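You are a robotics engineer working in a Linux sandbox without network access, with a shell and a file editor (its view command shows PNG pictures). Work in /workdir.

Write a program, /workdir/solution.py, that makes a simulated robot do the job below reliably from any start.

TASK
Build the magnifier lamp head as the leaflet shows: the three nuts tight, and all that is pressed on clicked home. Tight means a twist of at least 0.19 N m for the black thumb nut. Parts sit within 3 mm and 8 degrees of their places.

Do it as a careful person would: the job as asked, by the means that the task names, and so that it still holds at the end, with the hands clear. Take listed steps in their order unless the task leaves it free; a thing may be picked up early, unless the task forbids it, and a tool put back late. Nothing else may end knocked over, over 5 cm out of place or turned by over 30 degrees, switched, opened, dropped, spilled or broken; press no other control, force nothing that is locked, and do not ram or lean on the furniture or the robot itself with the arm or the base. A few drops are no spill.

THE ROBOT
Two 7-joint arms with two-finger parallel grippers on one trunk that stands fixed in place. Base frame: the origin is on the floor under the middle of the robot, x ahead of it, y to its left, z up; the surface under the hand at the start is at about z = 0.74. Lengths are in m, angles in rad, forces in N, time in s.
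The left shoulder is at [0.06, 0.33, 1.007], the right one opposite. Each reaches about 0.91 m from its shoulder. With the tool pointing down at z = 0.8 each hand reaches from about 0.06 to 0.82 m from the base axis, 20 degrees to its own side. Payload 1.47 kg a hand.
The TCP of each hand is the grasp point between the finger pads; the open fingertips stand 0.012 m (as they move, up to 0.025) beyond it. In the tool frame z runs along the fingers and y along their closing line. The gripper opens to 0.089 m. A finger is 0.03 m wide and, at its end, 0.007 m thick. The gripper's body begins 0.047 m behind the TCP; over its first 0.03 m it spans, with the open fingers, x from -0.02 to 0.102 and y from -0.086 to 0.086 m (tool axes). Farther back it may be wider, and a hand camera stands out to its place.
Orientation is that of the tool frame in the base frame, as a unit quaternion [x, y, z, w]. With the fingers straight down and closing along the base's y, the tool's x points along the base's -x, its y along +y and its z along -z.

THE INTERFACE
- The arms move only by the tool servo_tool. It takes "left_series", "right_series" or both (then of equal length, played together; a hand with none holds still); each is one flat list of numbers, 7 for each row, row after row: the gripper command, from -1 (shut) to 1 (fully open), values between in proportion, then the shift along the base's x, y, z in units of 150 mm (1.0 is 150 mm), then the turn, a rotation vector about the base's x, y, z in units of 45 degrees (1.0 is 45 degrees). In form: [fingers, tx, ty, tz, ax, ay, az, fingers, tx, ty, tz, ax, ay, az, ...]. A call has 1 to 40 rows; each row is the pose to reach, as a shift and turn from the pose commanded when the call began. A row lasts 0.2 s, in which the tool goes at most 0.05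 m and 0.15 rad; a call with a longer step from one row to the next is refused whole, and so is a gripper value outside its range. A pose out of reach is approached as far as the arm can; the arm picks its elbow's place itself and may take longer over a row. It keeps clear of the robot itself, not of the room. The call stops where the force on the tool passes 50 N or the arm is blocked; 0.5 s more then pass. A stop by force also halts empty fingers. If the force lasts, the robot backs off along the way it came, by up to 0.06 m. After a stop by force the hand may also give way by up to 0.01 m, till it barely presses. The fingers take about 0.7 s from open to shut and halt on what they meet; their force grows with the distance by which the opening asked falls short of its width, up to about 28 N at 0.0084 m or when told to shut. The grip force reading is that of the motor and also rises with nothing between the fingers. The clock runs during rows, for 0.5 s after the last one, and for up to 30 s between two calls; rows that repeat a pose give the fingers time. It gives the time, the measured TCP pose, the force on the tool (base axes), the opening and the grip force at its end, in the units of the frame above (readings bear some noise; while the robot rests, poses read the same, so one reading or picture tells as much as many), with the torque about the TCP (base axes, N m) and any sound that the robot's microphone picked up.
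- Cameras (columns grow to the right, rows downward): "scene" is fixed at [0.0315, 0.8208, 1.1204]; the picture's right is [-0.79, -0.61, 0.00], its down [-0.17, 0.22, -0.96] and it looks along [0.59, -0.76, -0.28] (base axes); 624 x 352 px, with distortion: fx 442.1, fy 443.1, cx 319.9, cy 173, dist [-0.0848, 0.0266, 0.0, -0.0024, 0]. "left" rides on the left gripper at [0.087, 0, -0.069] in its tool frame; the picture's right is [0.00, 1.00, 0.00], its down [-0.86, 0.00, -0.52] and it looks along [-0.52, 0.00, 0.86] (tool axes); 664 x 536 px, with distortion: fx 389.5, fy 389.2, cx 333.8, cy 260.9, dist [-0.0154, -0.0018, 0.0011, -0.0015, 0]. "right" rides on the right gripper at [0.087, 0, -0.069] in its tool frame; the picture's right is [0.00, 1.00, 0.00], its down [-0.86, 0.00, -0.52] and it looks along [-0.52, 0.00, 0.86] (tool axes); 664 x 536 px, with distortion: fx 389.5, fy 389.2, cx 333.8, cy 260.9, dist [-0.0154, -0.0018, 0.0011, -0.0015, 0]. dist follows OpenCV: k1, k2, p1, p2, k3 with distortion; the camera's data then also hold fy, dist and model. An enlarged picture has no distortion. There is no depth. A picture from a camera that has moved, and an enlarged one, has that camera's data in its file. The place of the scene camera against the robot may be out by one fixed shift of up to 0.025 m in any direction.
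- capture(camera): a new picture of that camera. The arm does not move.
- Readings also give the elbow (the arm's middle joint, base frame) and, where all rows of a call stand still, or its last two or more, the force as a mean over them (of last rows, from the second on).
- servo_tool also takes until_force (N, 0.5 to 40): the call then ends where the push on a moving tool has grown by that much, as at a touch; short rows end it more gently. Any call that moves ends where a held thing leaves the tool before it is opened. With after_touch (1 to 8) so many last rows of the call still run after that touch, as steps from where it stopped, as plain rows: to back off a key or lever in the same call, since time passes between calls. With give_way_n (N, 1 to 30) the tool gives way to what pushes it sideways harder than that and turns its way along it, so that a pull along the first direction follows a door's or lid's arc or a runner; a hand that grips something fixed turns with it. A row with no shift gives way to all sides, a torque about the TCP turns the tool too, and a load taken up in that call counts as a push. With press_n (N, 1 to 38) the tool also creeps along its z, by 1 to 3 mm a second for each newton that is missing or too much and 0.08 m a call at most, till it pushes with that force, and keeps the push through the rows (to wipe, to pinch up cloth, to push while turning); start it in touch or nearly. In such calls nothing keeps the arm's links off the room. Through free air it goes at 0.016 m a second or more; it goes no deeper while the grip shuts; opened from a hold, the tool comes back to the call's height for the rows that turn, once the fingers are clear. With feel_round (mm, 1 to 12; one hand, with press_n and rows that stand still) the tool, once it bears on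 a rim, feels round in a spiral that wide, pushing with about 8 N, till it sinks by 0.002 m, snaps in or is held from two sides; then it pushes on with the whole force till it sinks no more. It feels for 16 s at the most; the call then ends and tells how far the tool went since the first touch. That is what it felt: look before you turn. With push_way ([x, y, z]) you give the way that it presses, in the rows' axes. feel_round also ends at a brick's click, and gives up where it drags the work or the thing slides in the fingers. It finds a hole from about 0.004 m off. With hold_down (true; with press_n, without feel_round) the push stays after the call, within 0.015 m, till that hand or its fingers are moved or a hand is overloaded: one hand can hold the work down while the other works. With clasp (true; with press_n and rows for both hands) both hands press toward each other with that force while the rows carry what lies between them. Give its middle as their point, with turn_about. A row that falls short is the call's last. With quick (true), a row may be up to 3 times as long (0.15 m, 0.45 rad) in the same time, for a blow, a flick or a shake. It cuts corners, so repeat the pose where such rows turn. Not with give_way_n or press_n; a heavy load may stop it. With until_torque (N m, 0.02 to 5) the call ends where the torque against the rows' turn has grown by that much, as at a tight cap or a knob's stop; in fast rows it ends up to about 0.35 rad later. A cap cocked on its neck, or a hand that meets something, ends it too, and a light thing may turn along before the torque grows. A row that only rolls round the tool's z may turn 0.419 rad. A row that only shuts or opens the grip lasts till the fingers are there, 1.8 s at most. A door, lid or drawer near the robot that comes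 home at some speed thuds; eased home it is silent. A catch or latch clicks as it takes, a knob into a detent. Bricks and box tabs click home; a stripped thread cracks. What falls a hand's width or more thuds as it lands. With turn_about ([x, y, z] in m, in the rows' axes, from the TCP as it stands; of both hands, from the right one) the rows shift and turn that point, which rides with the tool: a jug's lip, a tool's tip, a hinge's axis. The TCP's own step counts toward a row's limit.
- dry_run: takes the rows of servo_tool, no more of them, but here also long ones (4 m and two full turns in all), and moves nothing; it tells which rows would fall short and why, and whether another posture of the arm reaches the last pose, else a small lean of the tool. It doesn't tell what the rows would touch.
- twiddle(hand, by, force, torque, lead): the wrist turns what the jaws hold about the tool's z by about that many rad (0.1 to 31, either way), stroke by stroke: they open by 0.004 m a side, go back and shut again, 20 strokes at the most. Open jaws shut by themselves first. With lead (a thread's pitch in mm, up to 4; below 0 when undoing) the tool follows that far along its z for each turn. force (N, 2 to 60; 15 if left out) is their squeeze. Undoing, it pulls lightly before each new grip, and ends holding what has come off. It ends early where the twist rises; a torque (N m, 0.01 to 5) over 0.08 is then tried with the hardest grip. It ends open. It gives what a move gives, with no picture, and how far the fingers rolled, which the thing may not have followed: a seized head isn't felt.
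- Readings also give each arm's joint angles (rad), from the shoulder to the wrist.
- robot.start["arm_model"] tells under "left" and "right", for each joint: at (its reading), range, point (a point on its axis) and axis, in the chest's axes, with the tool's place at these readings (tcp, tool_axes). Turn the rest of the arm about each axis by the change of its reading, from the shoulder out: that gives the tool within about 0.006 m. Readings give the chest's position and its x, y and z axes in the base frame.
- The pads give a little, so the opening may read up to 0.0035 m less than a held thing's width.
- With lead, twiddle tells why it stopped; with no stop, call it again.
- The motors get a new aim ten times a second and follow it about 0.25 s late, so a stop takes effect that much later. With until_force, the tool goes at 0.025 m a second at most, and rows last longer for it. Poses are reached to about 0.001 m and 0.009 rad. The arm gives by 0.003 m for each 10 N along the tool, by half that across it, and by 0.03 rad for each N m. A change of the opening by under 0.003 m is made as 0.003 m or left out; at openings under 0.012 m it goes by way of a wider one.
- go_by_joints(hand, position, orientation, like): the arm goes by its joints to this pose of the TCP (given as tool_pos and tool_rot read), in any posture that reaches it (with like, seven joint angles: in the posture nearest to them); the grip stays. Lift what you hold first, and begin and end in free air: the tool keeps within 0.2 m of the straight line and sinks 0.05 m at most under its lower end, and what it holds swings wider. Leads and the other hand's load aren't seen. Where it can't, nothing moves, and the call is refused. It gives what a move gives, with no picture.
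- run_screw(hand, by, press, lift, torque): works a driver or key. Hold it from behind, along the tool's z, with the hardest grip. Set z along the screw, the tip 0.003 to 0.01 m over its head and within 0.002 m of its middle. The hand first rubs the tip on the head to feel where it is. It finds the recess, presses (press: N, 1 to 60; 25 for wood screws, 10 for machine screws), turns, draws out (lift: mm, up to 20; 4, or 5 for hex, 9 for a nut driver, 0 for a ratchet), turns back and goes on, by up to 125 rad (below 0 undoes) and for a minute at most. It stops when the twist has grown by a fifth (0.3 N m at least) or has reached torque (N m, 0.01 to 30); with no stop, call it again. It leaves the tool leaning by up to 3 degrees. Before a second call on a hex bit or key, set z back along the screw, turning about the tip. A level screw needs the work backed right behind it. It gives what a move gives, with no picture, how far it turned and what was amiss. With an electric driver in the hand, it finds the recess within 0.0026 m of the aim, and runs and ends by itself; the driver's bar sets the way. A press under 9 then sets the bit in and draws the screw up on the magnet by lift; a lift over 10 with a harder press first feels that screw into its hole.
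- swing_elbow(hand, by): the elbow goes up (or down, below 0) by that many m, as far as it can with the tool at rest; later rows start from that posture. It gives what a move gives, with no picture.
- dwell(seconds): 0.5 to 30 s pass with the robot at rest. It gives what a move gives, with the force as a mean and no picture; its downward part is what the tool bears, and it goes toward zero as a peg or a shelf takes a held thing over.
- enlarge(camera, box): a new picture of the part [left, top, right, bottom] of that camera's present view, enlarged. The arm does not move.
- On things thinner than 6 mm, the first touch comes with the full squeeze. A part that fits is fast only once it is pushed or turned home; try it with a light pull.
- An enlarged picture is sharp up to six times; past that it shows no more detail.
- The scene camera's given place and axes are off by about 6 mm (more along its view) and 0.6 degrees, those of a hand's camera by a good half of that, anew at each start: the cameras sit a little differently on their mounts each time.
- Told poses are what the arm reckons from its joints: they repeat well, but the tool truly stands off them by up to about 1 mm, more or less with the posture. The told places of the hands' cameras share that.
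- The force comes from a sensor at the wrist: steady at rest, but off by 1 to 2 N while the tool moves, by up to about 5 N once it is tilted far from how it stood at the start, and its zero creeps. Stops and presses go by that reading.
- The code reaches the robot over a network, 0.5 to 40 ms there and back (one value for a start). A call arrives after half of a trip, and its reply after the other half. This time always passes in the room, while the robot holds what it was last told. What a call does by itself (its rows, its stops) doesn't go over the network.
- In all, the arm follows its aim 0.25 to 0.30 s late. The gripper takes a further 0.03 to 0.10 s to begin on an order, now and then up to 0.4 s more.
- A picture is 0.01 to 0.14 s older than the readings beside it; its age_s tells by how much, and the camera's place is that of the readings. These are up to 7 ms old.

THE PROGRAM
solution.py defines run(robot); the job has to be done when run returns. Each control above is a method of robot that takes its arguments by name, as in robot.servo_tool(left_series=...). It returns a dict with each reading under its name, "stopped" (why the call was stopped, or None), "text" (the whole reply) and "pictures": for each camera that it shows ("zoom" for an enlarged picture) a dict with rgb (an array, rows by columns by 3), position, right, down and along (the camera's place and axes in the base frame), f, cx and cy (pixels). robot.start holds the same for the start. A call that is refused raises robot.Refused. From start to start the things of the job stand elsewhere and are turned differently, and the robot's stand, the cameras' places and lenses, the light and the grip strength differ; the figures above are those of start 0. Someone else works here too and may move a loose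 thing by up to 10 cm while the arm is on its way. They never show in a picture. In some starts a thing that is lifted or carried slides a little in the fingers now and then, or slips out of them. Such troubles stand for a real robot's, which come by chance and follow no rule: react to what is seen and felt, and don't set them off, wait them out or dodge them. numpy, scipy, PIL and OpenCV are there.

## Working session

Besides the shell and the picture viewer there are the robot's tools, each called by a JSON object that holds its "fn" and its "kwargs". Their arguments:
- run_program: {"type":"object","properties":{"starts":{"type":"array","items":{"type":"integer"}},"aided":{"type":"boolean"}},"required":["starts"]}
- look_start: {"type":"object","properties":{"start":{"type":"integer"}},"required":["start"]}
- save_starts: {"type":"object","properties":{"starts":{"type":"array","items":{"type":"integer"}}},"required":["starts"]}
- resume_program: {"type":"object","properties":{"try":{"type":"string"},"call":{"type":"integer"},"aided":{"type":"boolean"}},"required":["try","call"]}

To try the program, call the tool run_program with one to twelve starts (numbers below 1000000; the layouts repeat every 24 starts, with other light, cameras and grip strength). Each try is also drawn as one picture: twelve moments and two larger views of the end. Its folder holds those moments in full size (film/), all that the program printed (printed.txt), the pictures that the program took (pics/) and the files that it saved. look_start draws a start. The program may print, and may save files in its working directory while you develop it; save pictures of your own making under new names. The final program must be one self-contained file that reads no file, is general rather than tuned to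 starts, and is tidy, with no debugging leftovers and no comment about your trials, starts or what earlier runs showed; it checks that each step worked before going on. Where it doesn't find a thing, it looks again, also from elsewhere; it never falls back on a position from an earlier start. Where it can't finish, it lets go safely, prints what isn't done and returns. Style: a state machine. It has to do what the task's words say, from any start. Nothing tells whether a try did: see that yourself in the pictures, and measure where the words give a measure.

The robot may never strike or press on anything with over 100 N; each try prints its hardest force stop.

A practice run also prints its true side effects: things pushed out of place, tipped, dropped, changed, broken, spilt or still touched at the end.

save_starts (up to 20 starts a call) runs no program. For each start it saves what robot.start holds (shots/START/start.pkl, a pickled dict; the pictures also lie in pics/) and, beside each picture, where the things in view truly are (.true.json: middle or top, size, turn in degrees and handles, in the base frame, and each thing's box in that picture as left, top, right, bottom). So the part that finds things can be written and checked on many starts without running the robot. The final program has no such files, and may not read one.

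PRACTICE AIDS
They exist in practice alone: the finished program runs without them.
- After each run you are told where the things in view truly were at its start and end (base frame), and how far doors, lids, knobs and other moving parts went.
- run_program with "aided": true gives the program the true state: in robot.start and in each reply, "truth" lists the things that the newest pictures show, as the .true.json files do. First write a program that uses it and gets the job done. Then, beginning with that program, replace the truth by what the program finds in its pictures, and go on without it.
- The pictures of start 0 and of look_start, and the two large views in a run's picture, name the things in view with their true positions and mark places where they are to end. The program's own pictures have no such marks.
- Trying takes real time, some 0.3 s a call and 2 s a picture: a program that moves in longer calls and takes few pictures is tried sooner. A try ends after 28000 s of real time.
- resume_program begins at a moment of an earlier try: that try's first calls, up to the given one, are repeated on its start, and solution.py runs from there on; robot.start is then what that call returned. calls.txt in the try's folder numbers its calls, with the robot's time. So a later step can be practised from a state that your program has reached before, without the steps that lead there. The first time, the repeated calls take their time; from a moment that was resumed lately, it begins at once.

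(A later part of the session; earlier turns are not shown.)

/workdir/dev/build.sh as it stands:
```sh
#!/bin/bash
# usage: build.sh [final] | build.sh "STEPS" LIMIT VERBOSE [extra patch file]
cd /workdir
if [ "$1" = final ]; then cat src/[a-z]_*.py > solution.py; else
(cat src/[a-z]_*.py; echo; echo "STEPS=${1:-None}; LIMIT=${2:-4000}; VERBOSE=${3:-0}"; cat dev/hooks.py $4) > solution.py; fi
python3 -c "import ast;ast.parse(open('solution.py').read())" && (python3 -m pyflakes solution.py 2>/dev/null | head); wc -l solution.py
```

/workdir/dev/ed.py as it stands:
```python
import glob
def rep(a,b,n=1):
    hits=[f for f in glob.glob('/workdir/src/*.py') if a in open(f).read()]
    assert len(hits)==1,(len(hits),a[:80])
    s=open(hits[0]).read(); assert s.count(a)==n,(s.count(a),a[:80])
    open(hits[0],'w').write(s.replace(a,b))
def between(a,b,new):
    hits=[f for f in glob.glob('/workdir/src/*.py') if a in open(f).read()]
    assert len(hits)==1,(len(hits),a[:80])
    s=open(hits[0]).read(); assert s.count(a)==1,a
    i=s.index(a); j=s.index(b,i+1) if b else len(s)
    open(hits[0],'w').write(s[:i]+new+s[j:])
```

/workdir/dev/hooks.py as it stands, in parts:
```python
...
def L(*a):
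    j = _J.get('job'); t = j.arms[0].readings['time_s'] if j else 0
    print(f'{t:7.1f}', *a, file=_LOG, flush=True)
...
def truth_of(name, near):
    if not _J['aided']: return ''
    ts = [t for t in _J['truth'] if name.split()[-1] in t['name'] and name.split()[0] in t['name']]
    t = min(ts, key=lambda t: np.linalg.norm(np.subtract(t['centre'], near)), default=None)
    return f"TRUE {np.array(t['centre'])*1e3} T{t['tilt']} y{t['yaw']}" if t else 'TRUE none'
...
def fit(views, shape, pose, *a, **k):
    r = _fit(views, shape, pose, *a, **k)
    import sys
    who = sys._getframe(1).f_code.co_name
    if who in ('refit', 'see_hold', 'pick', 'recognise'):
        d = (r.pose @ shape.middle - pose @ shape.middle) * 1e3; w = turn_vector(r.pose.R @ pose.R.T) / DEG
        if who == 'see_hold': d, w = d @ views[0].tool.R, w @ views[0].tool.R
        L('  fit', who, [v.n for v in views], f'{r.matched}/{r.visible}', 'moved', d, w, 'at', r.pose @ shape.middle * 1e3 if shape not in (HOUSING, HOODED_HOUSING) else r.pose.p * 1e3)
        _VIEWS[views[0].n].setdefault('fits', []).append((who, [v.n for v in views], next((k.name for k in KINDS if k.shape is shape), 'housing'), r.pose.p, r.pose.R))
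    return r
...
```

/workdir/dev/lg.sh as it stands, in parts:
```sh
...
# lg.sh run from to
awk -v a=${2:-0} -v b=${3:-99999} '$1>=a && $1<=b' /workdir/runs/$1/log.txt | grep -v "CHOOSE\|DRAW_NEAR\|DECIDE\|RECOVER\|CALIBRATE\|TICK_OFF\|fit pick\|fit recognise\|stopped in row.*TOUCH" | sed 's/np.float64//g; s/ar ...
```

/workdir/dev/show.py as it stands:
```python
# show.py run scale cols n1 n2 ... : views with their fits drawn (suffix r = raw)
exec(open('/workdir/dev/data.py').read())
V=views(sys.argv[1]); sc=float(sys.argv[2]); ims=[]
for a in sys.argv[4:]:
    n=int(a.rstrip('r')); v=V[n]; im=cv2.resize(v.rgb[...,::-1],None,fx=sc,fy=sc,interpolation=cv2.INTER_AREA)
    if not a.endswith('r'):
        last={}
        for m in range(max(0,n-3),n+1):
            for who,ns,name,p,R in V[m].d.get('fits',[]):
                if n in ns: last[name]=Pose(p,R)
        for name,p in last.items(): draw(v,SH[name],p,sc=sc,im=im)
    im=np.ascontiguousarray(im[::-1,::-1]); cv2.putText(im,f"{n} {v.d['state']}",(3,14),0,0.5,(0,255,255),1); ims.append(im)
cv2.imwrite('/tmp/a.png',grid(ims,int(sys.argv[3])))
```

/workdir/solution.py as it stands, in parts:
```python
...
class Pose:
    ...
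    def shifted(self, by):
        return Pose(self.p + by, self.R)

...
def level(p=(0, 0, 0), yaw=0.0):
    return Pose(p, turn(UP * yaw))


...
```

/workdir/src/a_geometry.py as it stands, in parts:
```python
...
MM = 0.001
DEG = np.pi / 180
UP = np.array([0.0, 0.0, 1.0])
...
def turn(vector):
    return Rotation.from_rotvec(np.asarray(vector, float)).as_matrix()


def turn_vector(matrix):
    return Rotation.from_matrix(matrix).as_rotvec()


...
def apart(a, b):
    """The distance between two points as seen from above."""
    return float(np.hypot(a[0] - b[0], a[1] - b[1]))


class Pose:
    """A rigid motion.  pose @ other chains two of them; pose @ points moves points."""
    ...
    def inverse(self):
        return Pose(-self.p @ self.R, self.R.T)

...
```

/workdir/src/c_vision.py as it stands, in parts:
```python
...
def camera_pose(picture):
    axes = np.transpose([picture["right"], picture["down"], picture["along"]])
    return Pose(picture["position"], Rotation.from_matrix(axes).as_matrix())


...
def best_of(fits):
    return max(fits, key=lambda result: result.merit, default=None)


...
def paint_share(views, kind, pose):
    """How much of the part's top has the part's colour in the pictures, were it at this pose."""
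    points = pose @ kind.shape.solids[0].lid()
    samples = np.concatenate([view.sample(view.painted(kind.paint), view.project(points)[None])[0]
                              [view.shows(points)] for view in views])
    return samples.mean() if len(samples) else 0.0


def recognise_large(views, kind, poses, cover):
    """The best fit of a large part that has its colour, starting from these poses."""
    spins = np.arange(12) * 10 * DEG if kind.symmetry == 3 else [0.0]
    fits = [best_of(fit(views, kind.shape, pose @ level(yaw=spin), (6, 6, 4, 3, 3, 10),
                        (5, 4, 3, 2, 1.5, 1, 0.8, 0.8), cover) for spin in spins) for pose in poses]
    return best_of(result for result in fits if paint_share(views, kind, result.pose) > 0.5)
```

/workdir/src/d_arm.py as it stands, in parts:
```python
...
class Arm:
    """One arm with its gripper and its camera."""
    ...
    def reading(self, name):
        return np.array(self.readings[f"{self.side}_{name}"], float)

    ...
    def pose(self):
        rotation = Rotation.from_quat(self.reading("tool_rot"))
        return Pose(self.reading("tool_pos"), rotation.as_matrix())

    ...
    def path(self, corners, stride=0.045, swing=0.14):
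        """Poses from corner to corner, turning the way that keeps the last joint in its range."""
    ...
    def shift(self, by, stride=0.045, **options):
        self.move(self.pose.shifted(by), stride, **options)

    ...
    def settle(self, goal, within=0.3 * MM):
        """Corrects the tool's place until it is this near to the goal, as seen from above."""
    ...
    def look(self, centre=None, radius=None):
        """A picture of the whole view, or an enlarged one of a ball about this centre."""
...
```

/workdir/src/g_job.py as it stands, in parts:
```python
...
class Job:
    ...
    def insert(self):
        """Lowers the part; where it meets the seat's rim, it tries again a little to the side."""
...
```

```bash
cd /workdir && python3 - <<'E'
import sys; sys.path.insert(0,'dev')
from ed import *
between("        freedom = (4, 1, 4, 2, 10, 2) if kind.small", "        if result.share < 0.45:", '''        result = fit_held(view, kind, expected)
''')
between("def paint_share(", "def recognise_large(", '''def fit_held(view, kind, expected):
    """The fit of a held part, which may have slid and turned between the pads."""
    def fitted(pose, freedom, windows):
        return fit([view], kind.shape, pose, freedom, (*windows, 1, 0.7, 0.7), axes=view.tool.R)

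    def slid(x, z, angle):
        step = view.tool.R @ (np.array([x, 0, z]) * MM)
        spin = -x * MM / kind.body.radius / MM if isinstance(kind.body, Ring) else 0.0
        pad = view.tool @ (UP * 0.015)
        R = turn(view.tool.R[:, 1] * angle * DEG) @ turn(view.tool.R[:, 2] * spin * 1e-3)
        return Pose(pad + step + R @ (expected.p - pad), R @ expected.R)

    freedom = (4, 1, 4, 2, 10, 2) if kind.small else (4, 4, 4, 4, 4, 4)
    seeds = itertools.product((0, -2, 2, -4, 4, -6, 6), (0, -3, 3, 6), (0, -8, 8))
    fits = []
    for x, z, angle in sorted(seeds, key=lambda seed: np.hypot(*seed[:2]) + abs(seed[2]) / 3):
        fits.append(fitted(slid(x, z, angle), freedom, (2, 1.5)))
        if fits[-1].share > 0.88:
            break
    return best_of(fits)


''' + open('src/c_vision.py').read().partition("def paint_share(")[1] + open('src/c_vision.py').read().partition("def paint_share(")[2].partition("def recognise_large(")[0])
E
cat > /tmp/p.py <<'E'
_g = Arm.grip
def _grip(s, opening):
    job = _J['job']
    def see(tag):
        k = job.thing.kind; e = job.thing.pose if tag != 'lift' else s.pose @ _J['g'].inverse()
        v = s.look(e @ k.shape.middle, k.shape.radius + 0.012)
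        if tag == 'shut': _J['g'] = job.thing.pose.inverse() @ v.tool
        r = fit_held(v, k, e); inv = v.tool.inverse()
        t = min([q for q in _J['truth'] if k.name.split()[-1] in q['name']], key=lambda q: apart(q['centre'], e.p), default=None)
        L('  SEE', tag, s.side, k.name, v.n, f'{r.matched}/{r.visible}', 'exp', inv @ e @ k.shape.middle * 1e3, 'seen', inv @ r.pose @ k.shape.middle * 1e3, 'rot', turn_vector(r.pose.R @ e.R.T) @ v.tool.R / DEG, 'true', t and inv @ np.array(t['centre']) * 1e3, s.reading('grasp_force'))
    if _J['state'] == 'PICK' and opening == 0:
        see('open'); _g(s, opening); see('shut'); s.shift(UP * 0.01); see('lift'); s.shift(-UP * 0.01); s.settle(job.plan.pick)
    else: _g(s, opening)
Arm.grip = _grip
E
sed -i "s/if who in ('refit', 'see_hold', 'pick', 'recognise')/if who in ('refit', 'pick', 'recognise')/" dev/hooks.py
cat >> dev/hooks.py <<'E'
_fh = fit_held
def fit_held(view, kind, expected):
    t = _time.process_time(); r = _fh(view, kind, expected); m = kind.shape.middle
    L('  fit see_hold', [view.n], f'{r.matched}/{r.visible}', 'moved', (r.pose @ m - expected @ m) * 1e3 @ view.tool.R, turn_vector(r.pose.R @ expected.R.T) / DEG @ view.tool.R, f'{_time.process_time() - t:.1f}s', truth_of(kind.name, expected @ m), 'seen', r.pose @ m * 1e3)
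    _VIEWS[view.n].setdefault('fits', []).append(('see_hold', [view.n], kind.name, r.pose.p, r.pose.R)); _VIEWS[view.n]['expected'] = (kind.name, expected.p, expected.R)
    return r
E
sed -n '/^def fit_held/,/^def paint_share/p' src/c_vision.py | head -5
dev/build.sh "[12,13,14,15]" 9000 0 /tmp/p.py
```

```text
def fit_held(view, kind, expected):
    """The fit of a held part, which may have slid and turned between the pads."""
    def fitted(pose, freedom, windows):
        return fit([view], kind.shape, pose, freedom, (*windows, 1, 0.7, 0.7), axes=view.tool.R)

2453 solution.py
```

```bash
cd /workdir && python3 - <<'E'
import sys; sys.path.insert(0,'dev')
from ed import *
between("def fit_held(", "def paint_share(", '''def fit_held(view, kind, expected):
    """The fit of a held part, which may have slid and turned between the pads."""
    (along, across, down), pad = view.tool.R.T, view.tool @ (UP * 0.015)
    freedom = (4, 1, 4, 2, 10, 2) if kind.small else (4, 4, 4, 4, 4, 4)
    slides = itertools.product((0, -2, 2, -4, 4, -6, 6), (0, -3, 3, 6), (0, -8, 8))
    fits = []
    for x, z, angle in sorted(slides, key=lambda slide: np.hypot(*slide[:2]) + abs(slide[2]) / 3):
        pose = (expected @ level(yaw=x / kind.body.radius) if isinstance(kind.body, Ring)
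                else expected.shifted(along * x * MM))
        pose = Pose(pad + down * z * MM, turn(across * angle * DEG)) @ pose.shifted(-pad)
        fits.append(fit([view], kind.shape, pose, freedom, (2, 1.5, 1, 0.7, 0.7), axes=view.tool.R))
        if fits[-1].share > 0.88:
            break
    return best_of(fits)


''')
E
dev/build.sh "[12,13,15]" 9000 0 /tmp/p.py; sed -i 's/STEPS=\[12,13,15\]/STEPS={11:[12,13,14,15],2:[12,13,14,15]}/' solution.py; grep -n "^STEPS" solution.py
```

```text
2447 solution.py
2300:STEPS={11:[12,13,14,15],2:[12,13,14,15]}; LIMIT=9000; VERBOSE=0
```

{"fn": "run_program", "kwargs": {"starts": [11,2], "aided": true}}

```text
start 11: the program ran to its end; ended at 572 s after 387 calls; force stops 0; side effects: none; picture: runs/033_start11/film.png
truly, at the start (base frame, m): cushion ring middle [0.545, -0.349, 0.754], turned 144.0 degrees; magnifier lens middle [0.73, -0.312, 0.757], turned -9.0 degrees; clamp ring middle [0.791, -0.183, 0.756], turned -90.0 degrees; black thumb nut middle [0.597, 0.197, 0.757], turned 28.0 degrees; black thumb nut middle [0.522, 0.052, 0.747], turned 52.0 degrees; black thumb nut middle [0.563, -0.254, 0.757], turned 82.0 degrees; yellow bulb unit middle [0.681, 0.159, 0.759], turned 114.0 degrees; yellow bulb unit middle [0.576, 0.417, 0.749], turned 94.0 degrees; yellow bulb unit middle [0.542, 0.302, 0.759], turned 154.0 degrees; purple bulb unit middle [0.517, 0.42, 0.749], turned -84.0 degrees; purple bulb unit middle [0.518, 0.135, 0.749], turned 115.0 degrees; purple bulb unit middle [0.664, 0.209, 0.759], turned 129.0 degrees; lamp driver middle [0.519, -0.147, 0.755], turned -56.0 degrees; red plug-in fuse middle [0.686, -0.237, 0.755], turned -142.0 degrees; neck hood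 middle [0.819, 0.087, 0.768], turned -90.0 degrees; dimmer knob middle [0.701, -0.182, 0.758], turned -5.0 degrees
truly, at the end (base frame, m): cushion ring middle [0.545, -0.349, 0.754], turned 144.0 degrees; magnifier lens middle [0.73, -0.312, 0.757], turned -9.0 degrees; clamp ring middle [0.791, -0.183, 0.756], turned -90.0 degrees; black thumb nut middle [0.597, 0.197, 0.757], turned 28.0 degrees; black thumb nut middle [0.522, 0.052, 0.747], turned 52.0 degrees; black thumb nut middle [0.563, -0.254, 0.757], turned 82.0 degrees; yellow bulb unit middle [0.681, 0.159, 0.759], turned 114.0 degrees; yellow bulb unit middle [0.576, 0.417, 0.749], turned 94.0 degrees; yellow bulb unit middle [0.542, 0.302, 0.759], turned 154.0 degrees; purple bulb unit middle [0.517, 0.42, 0.749], turned -84.0 degrees; purple bulb unit middle [0.518, 0.135, 0.749], turned 115.0 degrees; purple bulb unit middle [0.664, 0.209, 0.759], turned 129.0 degrees; lamp driver middle [0.518, -0.147, 0.755], turned -55.0 degrees; red plug-in fuse middle [0.816, 0.007, 0.767], turned 90.0 degrees; neck hood middle [0.819, 0.087, 0.768], turned -90.0 degrees; dimmer knob middle [0.701, -0.182, 0.758], turned -5.0 degrees
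PRESS: the fuse does not click home
DECIDE: no hand can take the fuse
DECIDE: no hand can take the fuse
DECIDE: no hand can take the fuse
DECIDE: no hand can take the fuse
open 4 slack 0
time 572.2 calls 387 views 92

start 2: the program ran to its end; ended at 727 s after 617 calls; force stops 0; side effects: none; picture: runs/033_start2/film.png
truly, at the start (base frame, m): cushion ring middle [0.746, -0.273, 0.754], turned -90.0 degrees; magnifier lens middle [0.601, -0.279, 0.757], turned 58.0 degrees; clamp ring middle [0.741, -0.133, 0.756], turned -90.0 degrees; black thumb nut middle [0.471, -0.248, 0.752], turned -90.0 degrees; black thumb nut middle [0.531, -0.143, 0.757], turned -90.0 degrees; black thumb nut middle [0.502, -0.185, 0.757], turned -54.0 degrees; yellow bulb unit middle [0.567, 0.191, 0.759], turned -72.0 degrees; yellow bulb unit middle [0.495, 0.474, 0.749], turned 31.0 degrees; yellow bulb unit middle [0.468, 0.436, 0.749], turned 89.0 degrees; purple bulb unit middle [0.466, 0.089, 0.749], turned 167.0 degrees; purple bulb unit middle [0.537, 0.467, 0.749], turned 92.0 degrees; purple bulb unit middle [0.521, 0.388, 0.759], turned 19.0 degrees; lamp driver middle [0.828, -0.268, 0.756], turned 121.0 degrees; red plug-in fuse middle [0.498, -0.301, 0.755], turned 154.0 degrees; neck hood middle [0.769, 0.137, 0.768], turned -90.0 degrees; dimmer knob middle [0.769, -0.021, 0.758], turned -90.0 degrees
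truly, at the end (base frame, m): cushion ring middle [0.746, -0.273, 0.754], turned -90.0 degrees; clamp ring middle [0.741, -0.133, 0.756], turned -90.0 degrees; black thumb nut middle [0.531, -0.143, 0.757], turned -90.0 degrees; black thumb nut middle [0.502, -0.185, 0.757], turned -54.0 degrees; yellow bulb unit middle [0.567, 0.191, 0.759], turned -72.0 degrees; yellow bulb unit middle [0.495, 0.474, 0.749], turned 31.0 degrees; yellow bulb unit middle [0.468, 0.436, 0.749], turned 89.0 degrees; purple bulb unit middle [0.466, 0.089, 0.749], turned 167.0 degrees; purple bulb unit middle [0.537, 0.467, 0.749], turned 92.0 degrees; purple bulb unit middle [0.521, 0.388, 0.759], turned 19.0 degrees; lamp driver middle [0.737, 0.057, 0.769], turned 90.0 degrees; neck hood middle [0.749, 0.058, 0.777], turned -90.0 degrees; dimmer knob middle [0.749, 0.058, 0.794], turned -88.0 degrees; diffuser ring middle [0.726, 0.412, 0.759], turned 173.0 degrees; blue plug middle [0.58, -0.539, 0.746], turned 90.0 degrees; blue plug middle [0.58, -0.581, 0.746], turned 90.0 degrees
INSERT: something is in the way of the left hand
open 0 slack 0
time 726.9 calls 617 views 107
```

```bash
cd /workdir; for s in 11 2; do grep "SEE\|see_hold\|TROUBLE\|pushed" runs/033_start$s/log.txt | sed 's/  */ /g' | cut -c1-200; done
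```

```text
 148.9 fit see_hold [30] 68/68 moved [-0.3 0.1 0.4] [-0.3 -0.3 0.2] 0.0s TRUE [ 686. -237. 755.] T90 y-142.0 seen [ 687.4 -237.7 754.8]
 148.9 SEE open right fuse 30 68/68 exp [-14.6 -1.3 25.3] seen [-14.9 -1.2 25.7] rot [-0.3 -0.3 0.2] true [-13.5 -1.9 25.4] 0.0
 150.9 fit see_hold [31] 52/55 moved [0. 0.4 0.3] [-0.2 -0. 0.5] 0.0s TRUE [ 687. -237. 755.] T90 y-142.0 seen [ 687.4 -237.3 754.8]
 150.9 SEE shut right fuse 31 52/55 exp [-14.7 -1.3 25.1] seen [-14.6 -0.9 25.5] rot [-0.2 -0. 0.5] true [-14.2 -1.1 25.2] 27.6
 152.8 fit see_hold [32] 26/51 moved [ 2. -0.1 -2.8] [-0.2 3.4 0. ] 0.3s TRUE [ 686. -237. 765.] T90 y-142.0 seen [ 684.5 -236.7 767. ]
 152.8 SEE lift right fuse 32 26/51 exp [-14.5 -2.8 26.1] seen [-12.6 -2.9 23.3] rot [-0.2 3.4 0. ] true [-13.5 -1.9 25.4] 28.0
 203.8 fit see_hold [37] 68/68 moved [-1. -0.1 0.1] [-0. -0.1 -0.2] 0.0s TRUE [ 630. -222. 759.] T0 y104.0 seen [ 630.4 -222.6 759.1]
 203.8 SEE open right fuse 37 68/68 exp [-12.1 -1.8 27.9] seen [-13.1 -2. 28. ] rot [-0. -0.1 -0.2] true [-13.4 -2.6 28. ] 0.0
 205.8 fit see_hold [38] 58/58 moved [-0.9 0.7 0.6] [ 1.1 -0.3 0.1] 0.0s TRUE [ 631. -223. 760.] T1 y104.0 seen [ 630.9 -223.3 758.8]
 205.8 SEE shut right fuse 38 58/58 exp [-12.2 -1.8 27.9] seen [-13.1 -1.2 28.5] rot [ 1.1 -0.3 0.1] true [-12.3 -1.4 27.6] 28.0
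 207.7 fit see_hold [39] 36/51 moved [ 3.4 0.1 -0.5] [ 0.3 -1.3 -0.2] 0.3s TRUE [ 631. -223. 769.] T1 y104.0 seen [ 630.9 -221. 771. ]
 207.7 SEE lift right fuse 39 36/51 exp [-14.6 -3.5 27.1] seen [-11.2 -3.4 26.6] rot [ 0.3 -1.3 -0.2] true [-12.6 -1.4 28. ] 27.3
 226.2 fit see_hold [41] 57/59 moved [-6. -0.7 2.4] [-0.6 0.8 -0.5] 0.2s TRUE [818. 6. 781.] T1 y90.0 seen [817.7 5.8 776.2]
 244.6 pushed (9, 17) [815.2 5.8 802.6] [0. 0. 4.9] False height 8.8
 249.7 pushed (24, 31) [811.6 6.2 798.6] [-1.9 0. 9.2] False height 4.9
 272.6 pushed (15, 24, 31, 38) [819.8 5.6 795.7] [ 1.6 -0.6 6.3] False 
 273.9 TROUBLE the fuse does not click home
 347.8 TROUBLE no hand can take the fuse
 422.4 TROUBLE no hand can take the fuse
 493.2 TROUBLE no hand can take the fuse
 565.6 TROUBLE no hand can take the fuse
 146.6 fit see_hold [30] 68/68 moved [-0.2 -0.1 0.6] [-0.1 -0.7 0.1] 0.0s TRUE [ 498. -301. 755.] T90 y154.0 seen [ 499.2 -300.8 754.4]
 146.6 SEE open right fuse 30 68/68 exp [-17.1 -0.3 25.2] seen [-17.3 -0.4 25.8] rot [-0.1 -0.7 0.1] true [-18. -1.4 25.2] 0.1
 148.6 fit see_hold [31] 53/59 moved [-0. 0.7 0.4] [-0. -0.6 0.7] 0.0s TRUE [ 499. -301. 755.] T90 y154.0 seen [ 500. -301. 754.6]
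 148.6 SEE shut right fuse 31 53/59 exp [-17.1 -0.3 25.2] seen [-17.1 0.5 25.6] rot [-0. -0.6 0.7] true [-17.5 -0.5 25.2] 28.4
 150.4 fit see_hold [32] 56/59 moved [1.3 1.2 0.9] [ 0. -0.8 1. ] 0.0s TRUE [ 498. -301. 765.] T90 y154.0 seen [ 499.3 -301.4 764.1]
 150.4 SEE lift right fuse 32 56/59 exp [-18.9 -0.7 25. ] seen [-17.7 0.5 26. ] rot [ 0. -0.8 1. ] true [-17.9 -0.9 25.1] 28.0
 213.1 fit see_hold [37] 68/68 moved [-0.1 0.1 0.3] [0. 0.1 0.2] 0.0s TRUE [ 510. -317. 759.] T0 y104.0 seen [ 511.3 -316.5 759.1]
 213.1 SEE open right fuse 37 68/68 exp [-11.9 0.1 27.6] seen [-12. 0.2 27.9] rot [0. 0.1 0.2] true [-13.2 0.3 27.2] 0.0
 215.3 fit see_hold [38] 53/59 moved [-0.1 0.3 0.2] [0.4 0.1 0. ] 0.0s TRUE [ 510. -317. 760.] T0 y105.0 seen [ 511.3 -316.7 759.2]
 215.3 SEE shut right fuse 38 53/59 exp [-11.9 0.2 27.6] seen [-11.9 0.5 27.8] rot [0.4 0.1 0. ] true [-12.6 0.4 26.4] 28.1
 217.1 fit see_hold [39] 59/59 moved [ 2.3 -0.1 1. ] [-0.1 0.3 -0.3] 0.0s TRUE [ 510. -317. 770.] T0 y105.0 seen [ 511.5 -316.7 769. ]
 217.1 SEE lift right fuse 39 59/59 exp [-14.5 0.7 27. ] seen [-12.2 0.6 28. ] rot [-0.1 0.3 -0.3] true [-12.8 0.5 26.3] 27.9
 244.6 fit see_hold [41] 52/59 moved [-1.4 0.4 -0.5] [0.3 5.3 0.3] 0.0s TRUE [770. 57. 782.] T1 y90.0 seen [771.5 57.8 782.6]
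 256.9 pushed (9, 17) [765.3 57.7 796.7] [-1. -0.7 4.6] True height 6.9
 258.4 pushed (24, 31) [765.4 57.8 796.7] [-1.4 -0.5 2.9] True height 6.9
 294.6 fit see_hold [48] 69/70 moved [-0.1 0.2 0.3] [ 0.2 -1.2 -0. ] 0.0s TRUE [ 828. -268. 756.] T22 y120.0 seen [ 829.8 -267.4 756.2]
 294.6 SEE open right lamp driver 48 69/70 exp [-11.5 0.7 17.8] seen [-11.5 0.9 18.1] rot [ 0.2 -1.2 -0. ] true [-13.2 0.6 17.2] 0.0
 297.1 fit see_hold [49] 54/54 moved [ 0.5 -0. 0.5] [ 0.1 -1.3 -0.5] 0.0s TRUE [ 829. -267. 757.] T22 y121.0 seen [ 830.2 -266.9 756.4]
 297.1 SEE shut right lamp driver 49 54/54 exp [-11.9 0.6 17.6] seen [-11.4 0.6 18.1] rot [ 0.1 -1.3 -0.5] true [-12. -0. 17.1] 28.3
 299.1 fit see_hold [50] 53/53 moved [ 2.5 -0. 0.9] [-0. -2. -0.4] 0.0s TRUE [ 829. -267. 767.] T22 y121.0 seen [ 829.9 -267. 766.3]
 299.1 SEE lift right lamp driver 50 53/53 exp [-14.2 0.6 17.2] seen [-11.7 0.6 18.1] rot [-0. -2. -0.4] true [-12. 0.1 17.1] 27.9
 357.6 fit see_hold [55] 80/80 moved [0.2 0.1 0.3] [0. 0.2 0. ] 0.0s TRUE [ 617. -161. 760.] T0 y120.0 seen [ 618.8 -159.9 760.5]
 357.6 SEE open right lamp driver 55 80/80 exp [-8.3 0.5 26.2] seen [-8.1 0.6 26.5] rot [0. 0.2 0. ] true [-10.2 0.6 26. ] 0.0
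 359.6 fit see_hold [56] 69/71 moved [ 0.2 -0.1 0.3] [-0.1 0.7 -0.1] 0.0s TRUE [ 617. -160. 761.] T0 y120.0 seen [ 618.7 -159.8 760.4]
 359.6 SEE shut right lamp driver 56 69/71 exp [-8.3 0.5 26.2] seen [-8.1 0.5 26.6] rot [-0.1 0.7 -0.1] true [-9.3 -0.2 25.4] 27.6
 361.4 fit see_hold [57] 66/71 moved [3. 0. 0.3] [ 0.1 -0.2 0. ] 0.0s TRUE [ 617. -160. 770.] T0 y120.0 seen [ 618.7 -159.9 770.5]
 361.4 SEE lift right lamp driver 57 66/71 exp [-11.2 0.4 26.2] seen [-8.2 0.4 26.5] rot [ 0.1 -0.2 0. ] true [-9.8 -0.4 26.3] 28.1
 375.4 fit see_hold [59] 64/71 moved [-1.7 0.4 -0.4] [ 0.2 -1. 0.2] 0.0s TRUE [738. 58. 783.] T0 y90.0 seen [738.9 58.1 783.7]
 393.1 pushed (9, 17) [732.3 57.9 796.6] [-0.6 -0.7 4.6] False height 8.1
 396.7 pushed (24, 31) [732.2 57.6 795.2] [-1.9 -1.7 6.3] True height 6.7
 434.4 fit see_hold [66] 50/50 moved [ 0.4 -0. -0.2] [ 0. -0.1 0. ] 0.0s TRUE [769. 137. 768.] T0 y-90.0 seen [770. 137.5 768.4]
 434.4 SEE open left neck hood 66 50/50 exp [-0.7 -0.4 16.9] seen [-0.3 -0.4 16.7] rot [ 0. -0.1 0. ] true [-1.4 0.1 16.9] 0.0
 437.1 fit see_hold [67] 37/38 moved [ 0.4 0. -0.1] [0.5 0. 0.6] 0.0s TRUE [769. 137. 769.] T0 y-90.0 seen [770. 137.5 768.3]
 437.1 SEE shut left neck hood 67 37/38 exp [-0.8 -0.3 16.9] seen [-0.4 -0.3 16.8] rot [0.5 0. 0.6] true [-1.2 0.2 15.9] 27.8
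 438.9 fit see_hold [68] 35/38 moved [ 1.1 0.2 -0.1] [0.4 0.2 0.5] 0.0s TRUE [768. 137. 778.] T0 y-90.0 seen [769.3 137.6 778.1]
 438.9 SEE lift left neck hood 68 35/38 exp [-1.4 -0.6 16.8] seen [-0.4 -0.4 16.7] rot [0.4 0.2 0.5] true [-1.6 0.2 16.5] 28.2
 457.3 fit see_hold [70] 38/46 moved [4.7 0.1 2.3] [-0.3 2.2 -0.1] 0.2s TRUE [750. 58. 806.] T0 y-90.0 seen [756.2 58.2 804.8]
 474.6 pushed (9, 17) [742.4 57.1 808.6] [-1.5 0.5 3.5] False height 22.2
 489.8 pushed (9, 17) [743.4 58.3 805.1] [ 0.4 -0.5 3.9] False height 18.8
 491.6 fit see_hold [72] 33/45 moved [3.5 0.1 0.2] [-0. -4.9 0.2] 0.3s TRUE [745. 58. 791.] T9 y-91.0 seen [755. 58.6 787.7]
 495.5 TROUBLE something is in the way of the left hand
 600.0 fit see_hold [89] 49/49 moved [ 0.2 -0.1 0.4] [ 0.1 -0. -0. ] 0.0s TRUE [654. 225. 768.] T0 y-75.0 seen [655. 225.3 768.1]
 600.0 SEE open left neck hood 89 49/49 exp [-0.4 0.2 17. ] seen [-0.2 0.2 17.4] rot [ 0.1 -0. -0. ] true [-1.2 0.2 17.3] 0.0
 602.7 fit see_hold [90] 39/39 moved [0.2 0.3 0.5] [-0.3 -0.3 -0.4] 0.0s TRUE [654. 225. 768.] T0 y-75.0 seen [655.1 225. 768. ]
 602.7 SEE shut left neck hood 90 39/39 exp [-0.4 0.2 17.2] seen [-0.3 0.5 17.7] rot [-0.3 -0.3 -0.4] true [-1.3 0.2 17.4] 27.4
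 604.5 fit see_hold [91] 37/39 moved [0.9 0.1 0.8] [-0.7 -0. -0.6] 0.0s TRUE [654. 225. 778.] T0 y-75.0 seen [654.7 225.2 777.8]
 604.5 SEE lift left neck hood 91 37/39 exp [-1.1 0.3 16.8] seen [-0.2 0.4 17.6] rot [-0.7 -0. -0.6] true [-0.9 0.4 17.2] 27.0
 618.6 fit see_hold [93] 38/40 moved [ 0.1 -0.2 -0.1] [ 0.5 -0.3 0.4] 0.0s TRUE [750. 58. 806.] T0 y-90.0 seen [751.1 58. 805.9]
 633.6 pushed (9, 17) [744.6 58.4 794.7] [-1.2 0.2 5.1] False height 9.3
 638.6 pushed (24, 31) [744.6 58. 792.1] [-0.8 -0.5 6.9] True height 6.8
 672.4 fit see_hold [100] 83/84 moved [0.2 0. 0.2] [-0.1 -0.1 -0.1] 0.0s TRUE [769. -21. 758.] T0 y-90.0 seen [770.2 -20.5 757.8]
 672.4 SEE open left dimmer knob 100 83/84 exp [-8.7 -0. 23.3] seen [-8.4 -0. 23.6] rot [-0.1 -0.1 -0.1] true [-9.4 0.3 22.7] 0.0
 674.4 fit see_hold [101] 84/84 moved [0.1 0.2 0.3] [ 0. -0.1 -0. ] 0.0s TRUE [769. -21. 758.] T0 y-90.0 seen [770.2 -20.6 757.7]
 674.4 SEE shut left dimmer knob 101 84/84 exp [-8.7 -0.1 23.3] seen [-8.5 0.1 23.6] rot [ 0. -0.1 -0. ] true [-9.4 0.3 22.7] 27.9
 676.4 fit see_hold [102] 81/84 moved [-0.1 0.4 1.3] [ 0.2 -4.8 0.2] 0.0s TRUE [769. -21. 768.] T0 y-90.0 seen [769.2 -20.3 766.4]
 676.4 SEE lift left dimmer knob 102 81/84 exp [-9.6 -0.3 22.9] seen [-9.7 0.1 24.1] rot [ 0.2 -4.8 0.2] true [-9.1 0.7 22.6] 27.4
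 690.9 fit see_hold [104] 79/84 moved [-0.4 0.1 0. ] [ 0.1 -0.2 0. ] 0.0s TRUE [751. 57. 810.] T0 y-85.0 seen [751.9 57.5 809.6]
 714.2 pushed (9, 17) [742.9 56.7 819.1] [-2. 0.3 5.1] False height 37.1
 717.8 pushed (24, 31) [742.5 56.1 817.1] [ 0.3 -0.6 4.9] True height 35.1
```

```bash
cd /workdir && python3 - <<'E'
exec(open('dev/data.py').read())
for n in (2,11,4,0):
    s=pickle.load(open(f'shots/{n}/start.pkl','rb'))
    for h in ('left','right'):
        T=Pose(s[h+'_tool_pos'],Rotation.from_quat(s[h+'_tool_rot']).as_matrix()); m=T.inverse()@camera_pose(s['pictures'][h]); print(n,h,m.p*1e3,np.round(m.R[:,2],4).tolist(),s[h+'_tool_rot'])
E
awk '$1>=224 && $1<=350' runs/033_start11/log.txt | grep -v "CHOOSE\|swing" | sed 's/np.float64//g; s/array//g; s/  */ /g' | cut -c1-180; python3 dev/show.py 033_start11 0.6 3 41 42 43 53 54 55
```

```text
2 left [ 86.6   0.2 -70.4] [-0.518, -0.0014, 0.8554] [-0.001, 1.0, 0.0, 0.0]
2 right [ 85.7   0.3 -69.1] [-0.5179, 0.0003, 0.8554] [0.0, 1.0, 0.0, 0.0]
11 left [ 86.9  -0.1 -69.9] [-0.5171, -0.0009, 0.8559] [-0.001, 1.0, 0.001, -0.001]
11 right [ 85.6  -0.8 -69.2] [-0.5177, -0.0004, 0.8556] [0.0, 1.0, 0.0, -0.001]
4 left [ 86.6  -0.  -70.2] [-0.5165, 0.0005, 0.8563] [-0.001, 1.0, 0.0, 0.0]
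4 right [ 86.8  -1.3 -69. ] [-0.5162, 0.0017, 0.8564] [0.0, 1.0, 0.0, 0.0]
0 left [ 86.8  -0.2 -70.1] [-0.5164, 0.0, 0.8563] [0.0, 1.0, 0.0, 0.0]
0 right [ 86.7   0.6 -69.3] [-0.5169, 0.0006, 0.856] [0.0, 1.0, 0.0, 0.0]
 226.2 fit see_hold [41] 57/59 moved [-6. -0.7 2.4] [-0.6 0.8 -0.5] 0.2s TRUE [818. 6. 781.] T1 y90.0 seen [817.7 5.8 776.2]
 226.2 fit refit [42] 23/31 moved [0.1 0.5 0.2] [-0. -0. -0.1] at [656.4 7.9 750. ]
 226.2 fit refit [42] 23/31 moved [0.1 0.7 0.2] [-0. -0. -0.1] at [656.4 8.1 750.1]
 226.2 INSERT fuse #174 r tw -42/-42 elbow 1.07
 236.2 #185 r {'until_force': 3} [815.5 6. 802.9] F [0.9, 0.3, 2.2] Tz -0.02 gap 0.018 stopped in row 7 (right hand): TOUCHe now lies on the row's 
 239.5 touch 3 [815.5 6.1 802.9] [0.9 0.3 1.8] height 9.1
 239.5 #187 r {'press_n': 9} [814.8 5.8 802.8] F [0.6, 0.0, 7.2] Tz -0.02 gap 0.018 
 240.9 #188 r {'press_n': 17} [814.3 5.6 802.5] F [0.5, -0.3, 14.6] Tz -0.02 gap 0.018 
 244.6 pushed (9, 17) [815.2 5.8 802.6] [0. 0. 4.9] False height 8.8
 244.6 #192 r {'press_n': 24} [814.4 5.8 802.3] F [2.2, 1.1, 18.1] Tz 0.01 gap 0.018 
 246.0 #193 r {'press_n': 31} [811.2 6.1 798.8] F [-3.6, -0.7, 27.3] Tz 0.05 gap 0.018 
 249.7 pushed (24, 31) [811.6 6.2 798.6] [-1.9 0. 9.2] False height 4.9
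 251.1 PRESS fuse #197 r tw -41/-41 elbow 1.06
 257.7 fit refit [43] 142/162 moved [0.2 0.5 0.2] [ 0. -0. 0.] at [656.5 7.9 750.1]
 264.3 touch 3 [818.4 7.6 802.7] [1. 0.1 1.7] 
 264.3 #208 r {'press_n': 15} [817.8 6.4 798.6] F [1.2, 0.0, 10.1] Tz 0.02 gap 0.0 
 265.7 #209 r {'press_n': 24} [817.3 6.2 797.8] F [2.5, 0.2, 19.7] Tz 0.0 gap 0.0 
 267.0 #210 r {'press_n': 31} [817.3 5.7 798.2] F [1.9, 0.2, 2.2] Tz 0.04 gap 0.0 stopped in row 4 (right hand): the arm was blocked; the commanded pose is now the measured one
 268.9 #211 r {'press_n': 38} [817.6 5.1 796.4] F [2.7, -0.9, 20.0] Tz 0.0 gap 0.0 
 272.6 pushed (15, 24, 31, 38) [819.8 5.6 795.7] [ 1.6 -0.6 6.3] False 
 273.9 TROUBLE the fuse does not click home
 273.9 RECOVER fuse #215 r tw -22/-19 elbow 1.11
 277.5 CALIBRATE fuse #218 r tw -12/-9 elbow 1.14
 277.5 SURVEY fuse #218 r tw -12/-9 elbow 1.14
 323.5 stock [44, 45, 46, 47, 48, 49, 50, 51] cushio(546,-349) magnif(731,-313) clamp (779,-182) neck h(819,87) diffus(753,366) thumb (561,-255) thumb (525,52) thumb (597,199) thum
 323.5 DRAW_NEAR fuse #248 l tw 6/0 elbow 1.16
 323.5 INSPECT fuse #248 l tw 6/0 elbow 1.16
 347.8 recognise fuse [53, 54, 55] (([815.8, 7.1, 766.8]), 52.1, (-0.8)) was [818.8 7.6 767.3] TRUE [816. 7. 767.] T52 y90.0 0.9s
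 347.8 DECIDE fuse #258 l tw -99/-115 elbow 1.10
 347.8 plan None 0.0s
 347.8 plan None 0.1s
 347.8 TROUBLE no hand can take the fuse
 347.8 RECOVER fuse #258 l tw -99/-115 elbow 1.10
```

View /tmp/a.png

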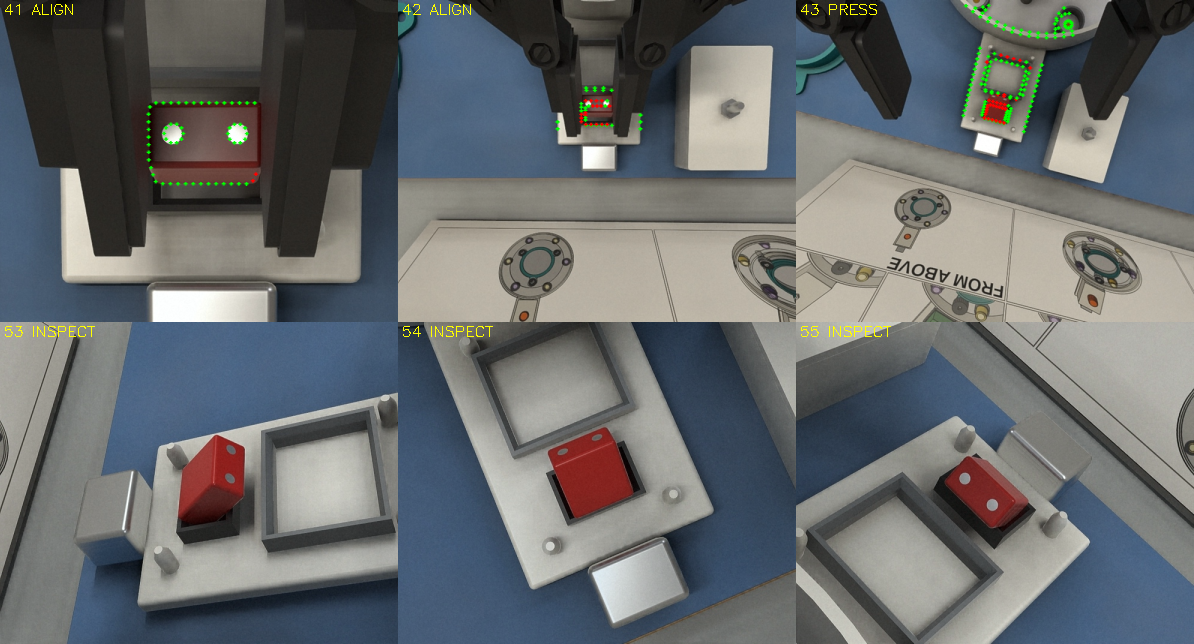

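```bash
cd /workdir && awk '$1>=686 && $1<=860' runs/029_start2/log.txt | grep -v "CHOOSE\|swing\|DECIDE\|DRAW\|RECOV\|CALIB" | sed 's/np.float64//g; s/array//g; s/  */ /g' | cut -c1-170 | head -24; python3 dev/show.py 033_start2 0.6 3 70 70r 93; cp /tmp/a.png /tmp/a1.png; python3 dev/show.py 029_start2 0.6 3 75 77 78; python3 -c "
import cv2,numpy as np
i=[cv2.imread(f'/tmp/{n}.png') for n in ('a1','a')]
w=max(x.shape[1] for x in i); cv2.imwrite('/tmp/a.png',np.vstack([np.pad(x,((0,0),(0,w-x.shape[1]),(0,0))) for x in i]))"
```

```text
 686.4 dry left row 6, 7, 8, 9 (row 6: joint 7 at its end (1 is at the shoulder); short by 0.029 m
 686.4 plan right merit 2.80 w 24 pick [ 470.4 -247.4 770.9] pitch -0 twist -11 spin None rest (([ 513.2, -231.4, 781.2]), 0, -87) 0.7s
 686.4 PICK thumb nut #557 r tw -107/-100 elbow 1.26
 695.3 fit pick [78] 95/96 moved [ 0.2 -0.1 0. ] [0. 0. 0.] at [ 472.6 -247.5 752.1]
 697.6 #564 r {'until_force': 5} [ 471.4 -247.1 774.9] F [-0.9, -0.4, 0.0] Tz 0.0 gap 0.034 stopped in row 10 (right hand): TOUCHe now lies on the row's
 700.2 #565 r {'until_force': 5} [ 471. -247.4 774.8] F [-1.6, -0.1, 0.8] Tz -0.01 gap 0.034 stopped in row 3 (right hand): TOUCHe now lies on the row's 
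 701.5 #566 r {'until_force': 5} [ 471.1 -247.5 774.7] F [-0.7, -0.1, 0.0] Tz 0.0 gap 0.034 stopped in row 2 (right hand): TOUCHe now lies on the row's 
 702.6 TROUBLE something is in the way of the right hand
 704.9 SURVEY thumb nut #568 r tw -11/-11 elbow 1.30
 746.1 stock [79, 80, 81, 82, 83, 84, 85, 86] neck h(770,138) diffus(726,411) thumb (473,-248) thumb (532,-144) thumb (454,-254) thumb (694,6) thumb (523,1) thumb (454,-3
 746.1 INSPECT thumb nut #598 l tw 7/-0 elbow 1.23
 760.6 fit refit [88, 89, 90] 323/338 moved [-0. -0.1 0.5] [0. 0. 0.1] at [606.7 58.1 750.3]
 760.6 recognise thumb nut [88, 89, 90] None was [576.4 109.9 791.6] TRUE [666. 58. 792.] T0 y20.0 0.4s
 760.6 INSPECT thumb nut #607 l tw -102/-115 elbow 1.25
 774.6 recognise thumb nut [91, 92, 93] (([ 472.4, -247.5, 751.8]), 89.6, (-86.5)) was [ 473.2 -247.6 755. ] TRUE [ 471. -248. 752.] T90 y-90.0 0.9s
 784.5 recognise thumb nut [94, 95, 96] (([ 472.5, -247.4, 751.9]), 90.1, (89.6)) was [ 453.7 -253.6 755. ] TRUE [ 471. -248. 752.] T90 y-90.0 0.9s
 784.5 plan None 0.0s
 789.1 plan left merit 1.14 w 24 pick [ 455.4 -247.8 774.7] pitch 0 twist -123 spin None rest (([ 502. , -221.7, 782.2]), 72, 83) 0.6s
 789.1 INSPECT thumb nut #633 r tw 94/100 elbow 1.26
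 801.3 fit recognise [97, 98, 99] 234/272 moved [-0.7 -0.5 -0.3] [ 0.1 -0.5 -1.6] at [ 471.8 -248. 751.5]
 801.3 recognise thumb nut [97, 98, 99] (([ 471.8, -248. , 751.5]), 90.3, (134.0)) was [ 472.4 -247.5 751.8] TRUE [ 471. -248. 752.] T90 y-90.0 0.9s
 801.3 plan None 0.0s
 801.3 dry left row 6, 7, 8 (row 6: joint 7 at its end (1 is at the shoulder); short by 0.001 m an
 809.8 plan right merit 2.80 w 24 pick [ 469.7 -247.9 769.4] pitch 0 twist -12 spin None rest (([ 513.2, -231.4, 780.2]), 0, -87) 0.9s
```

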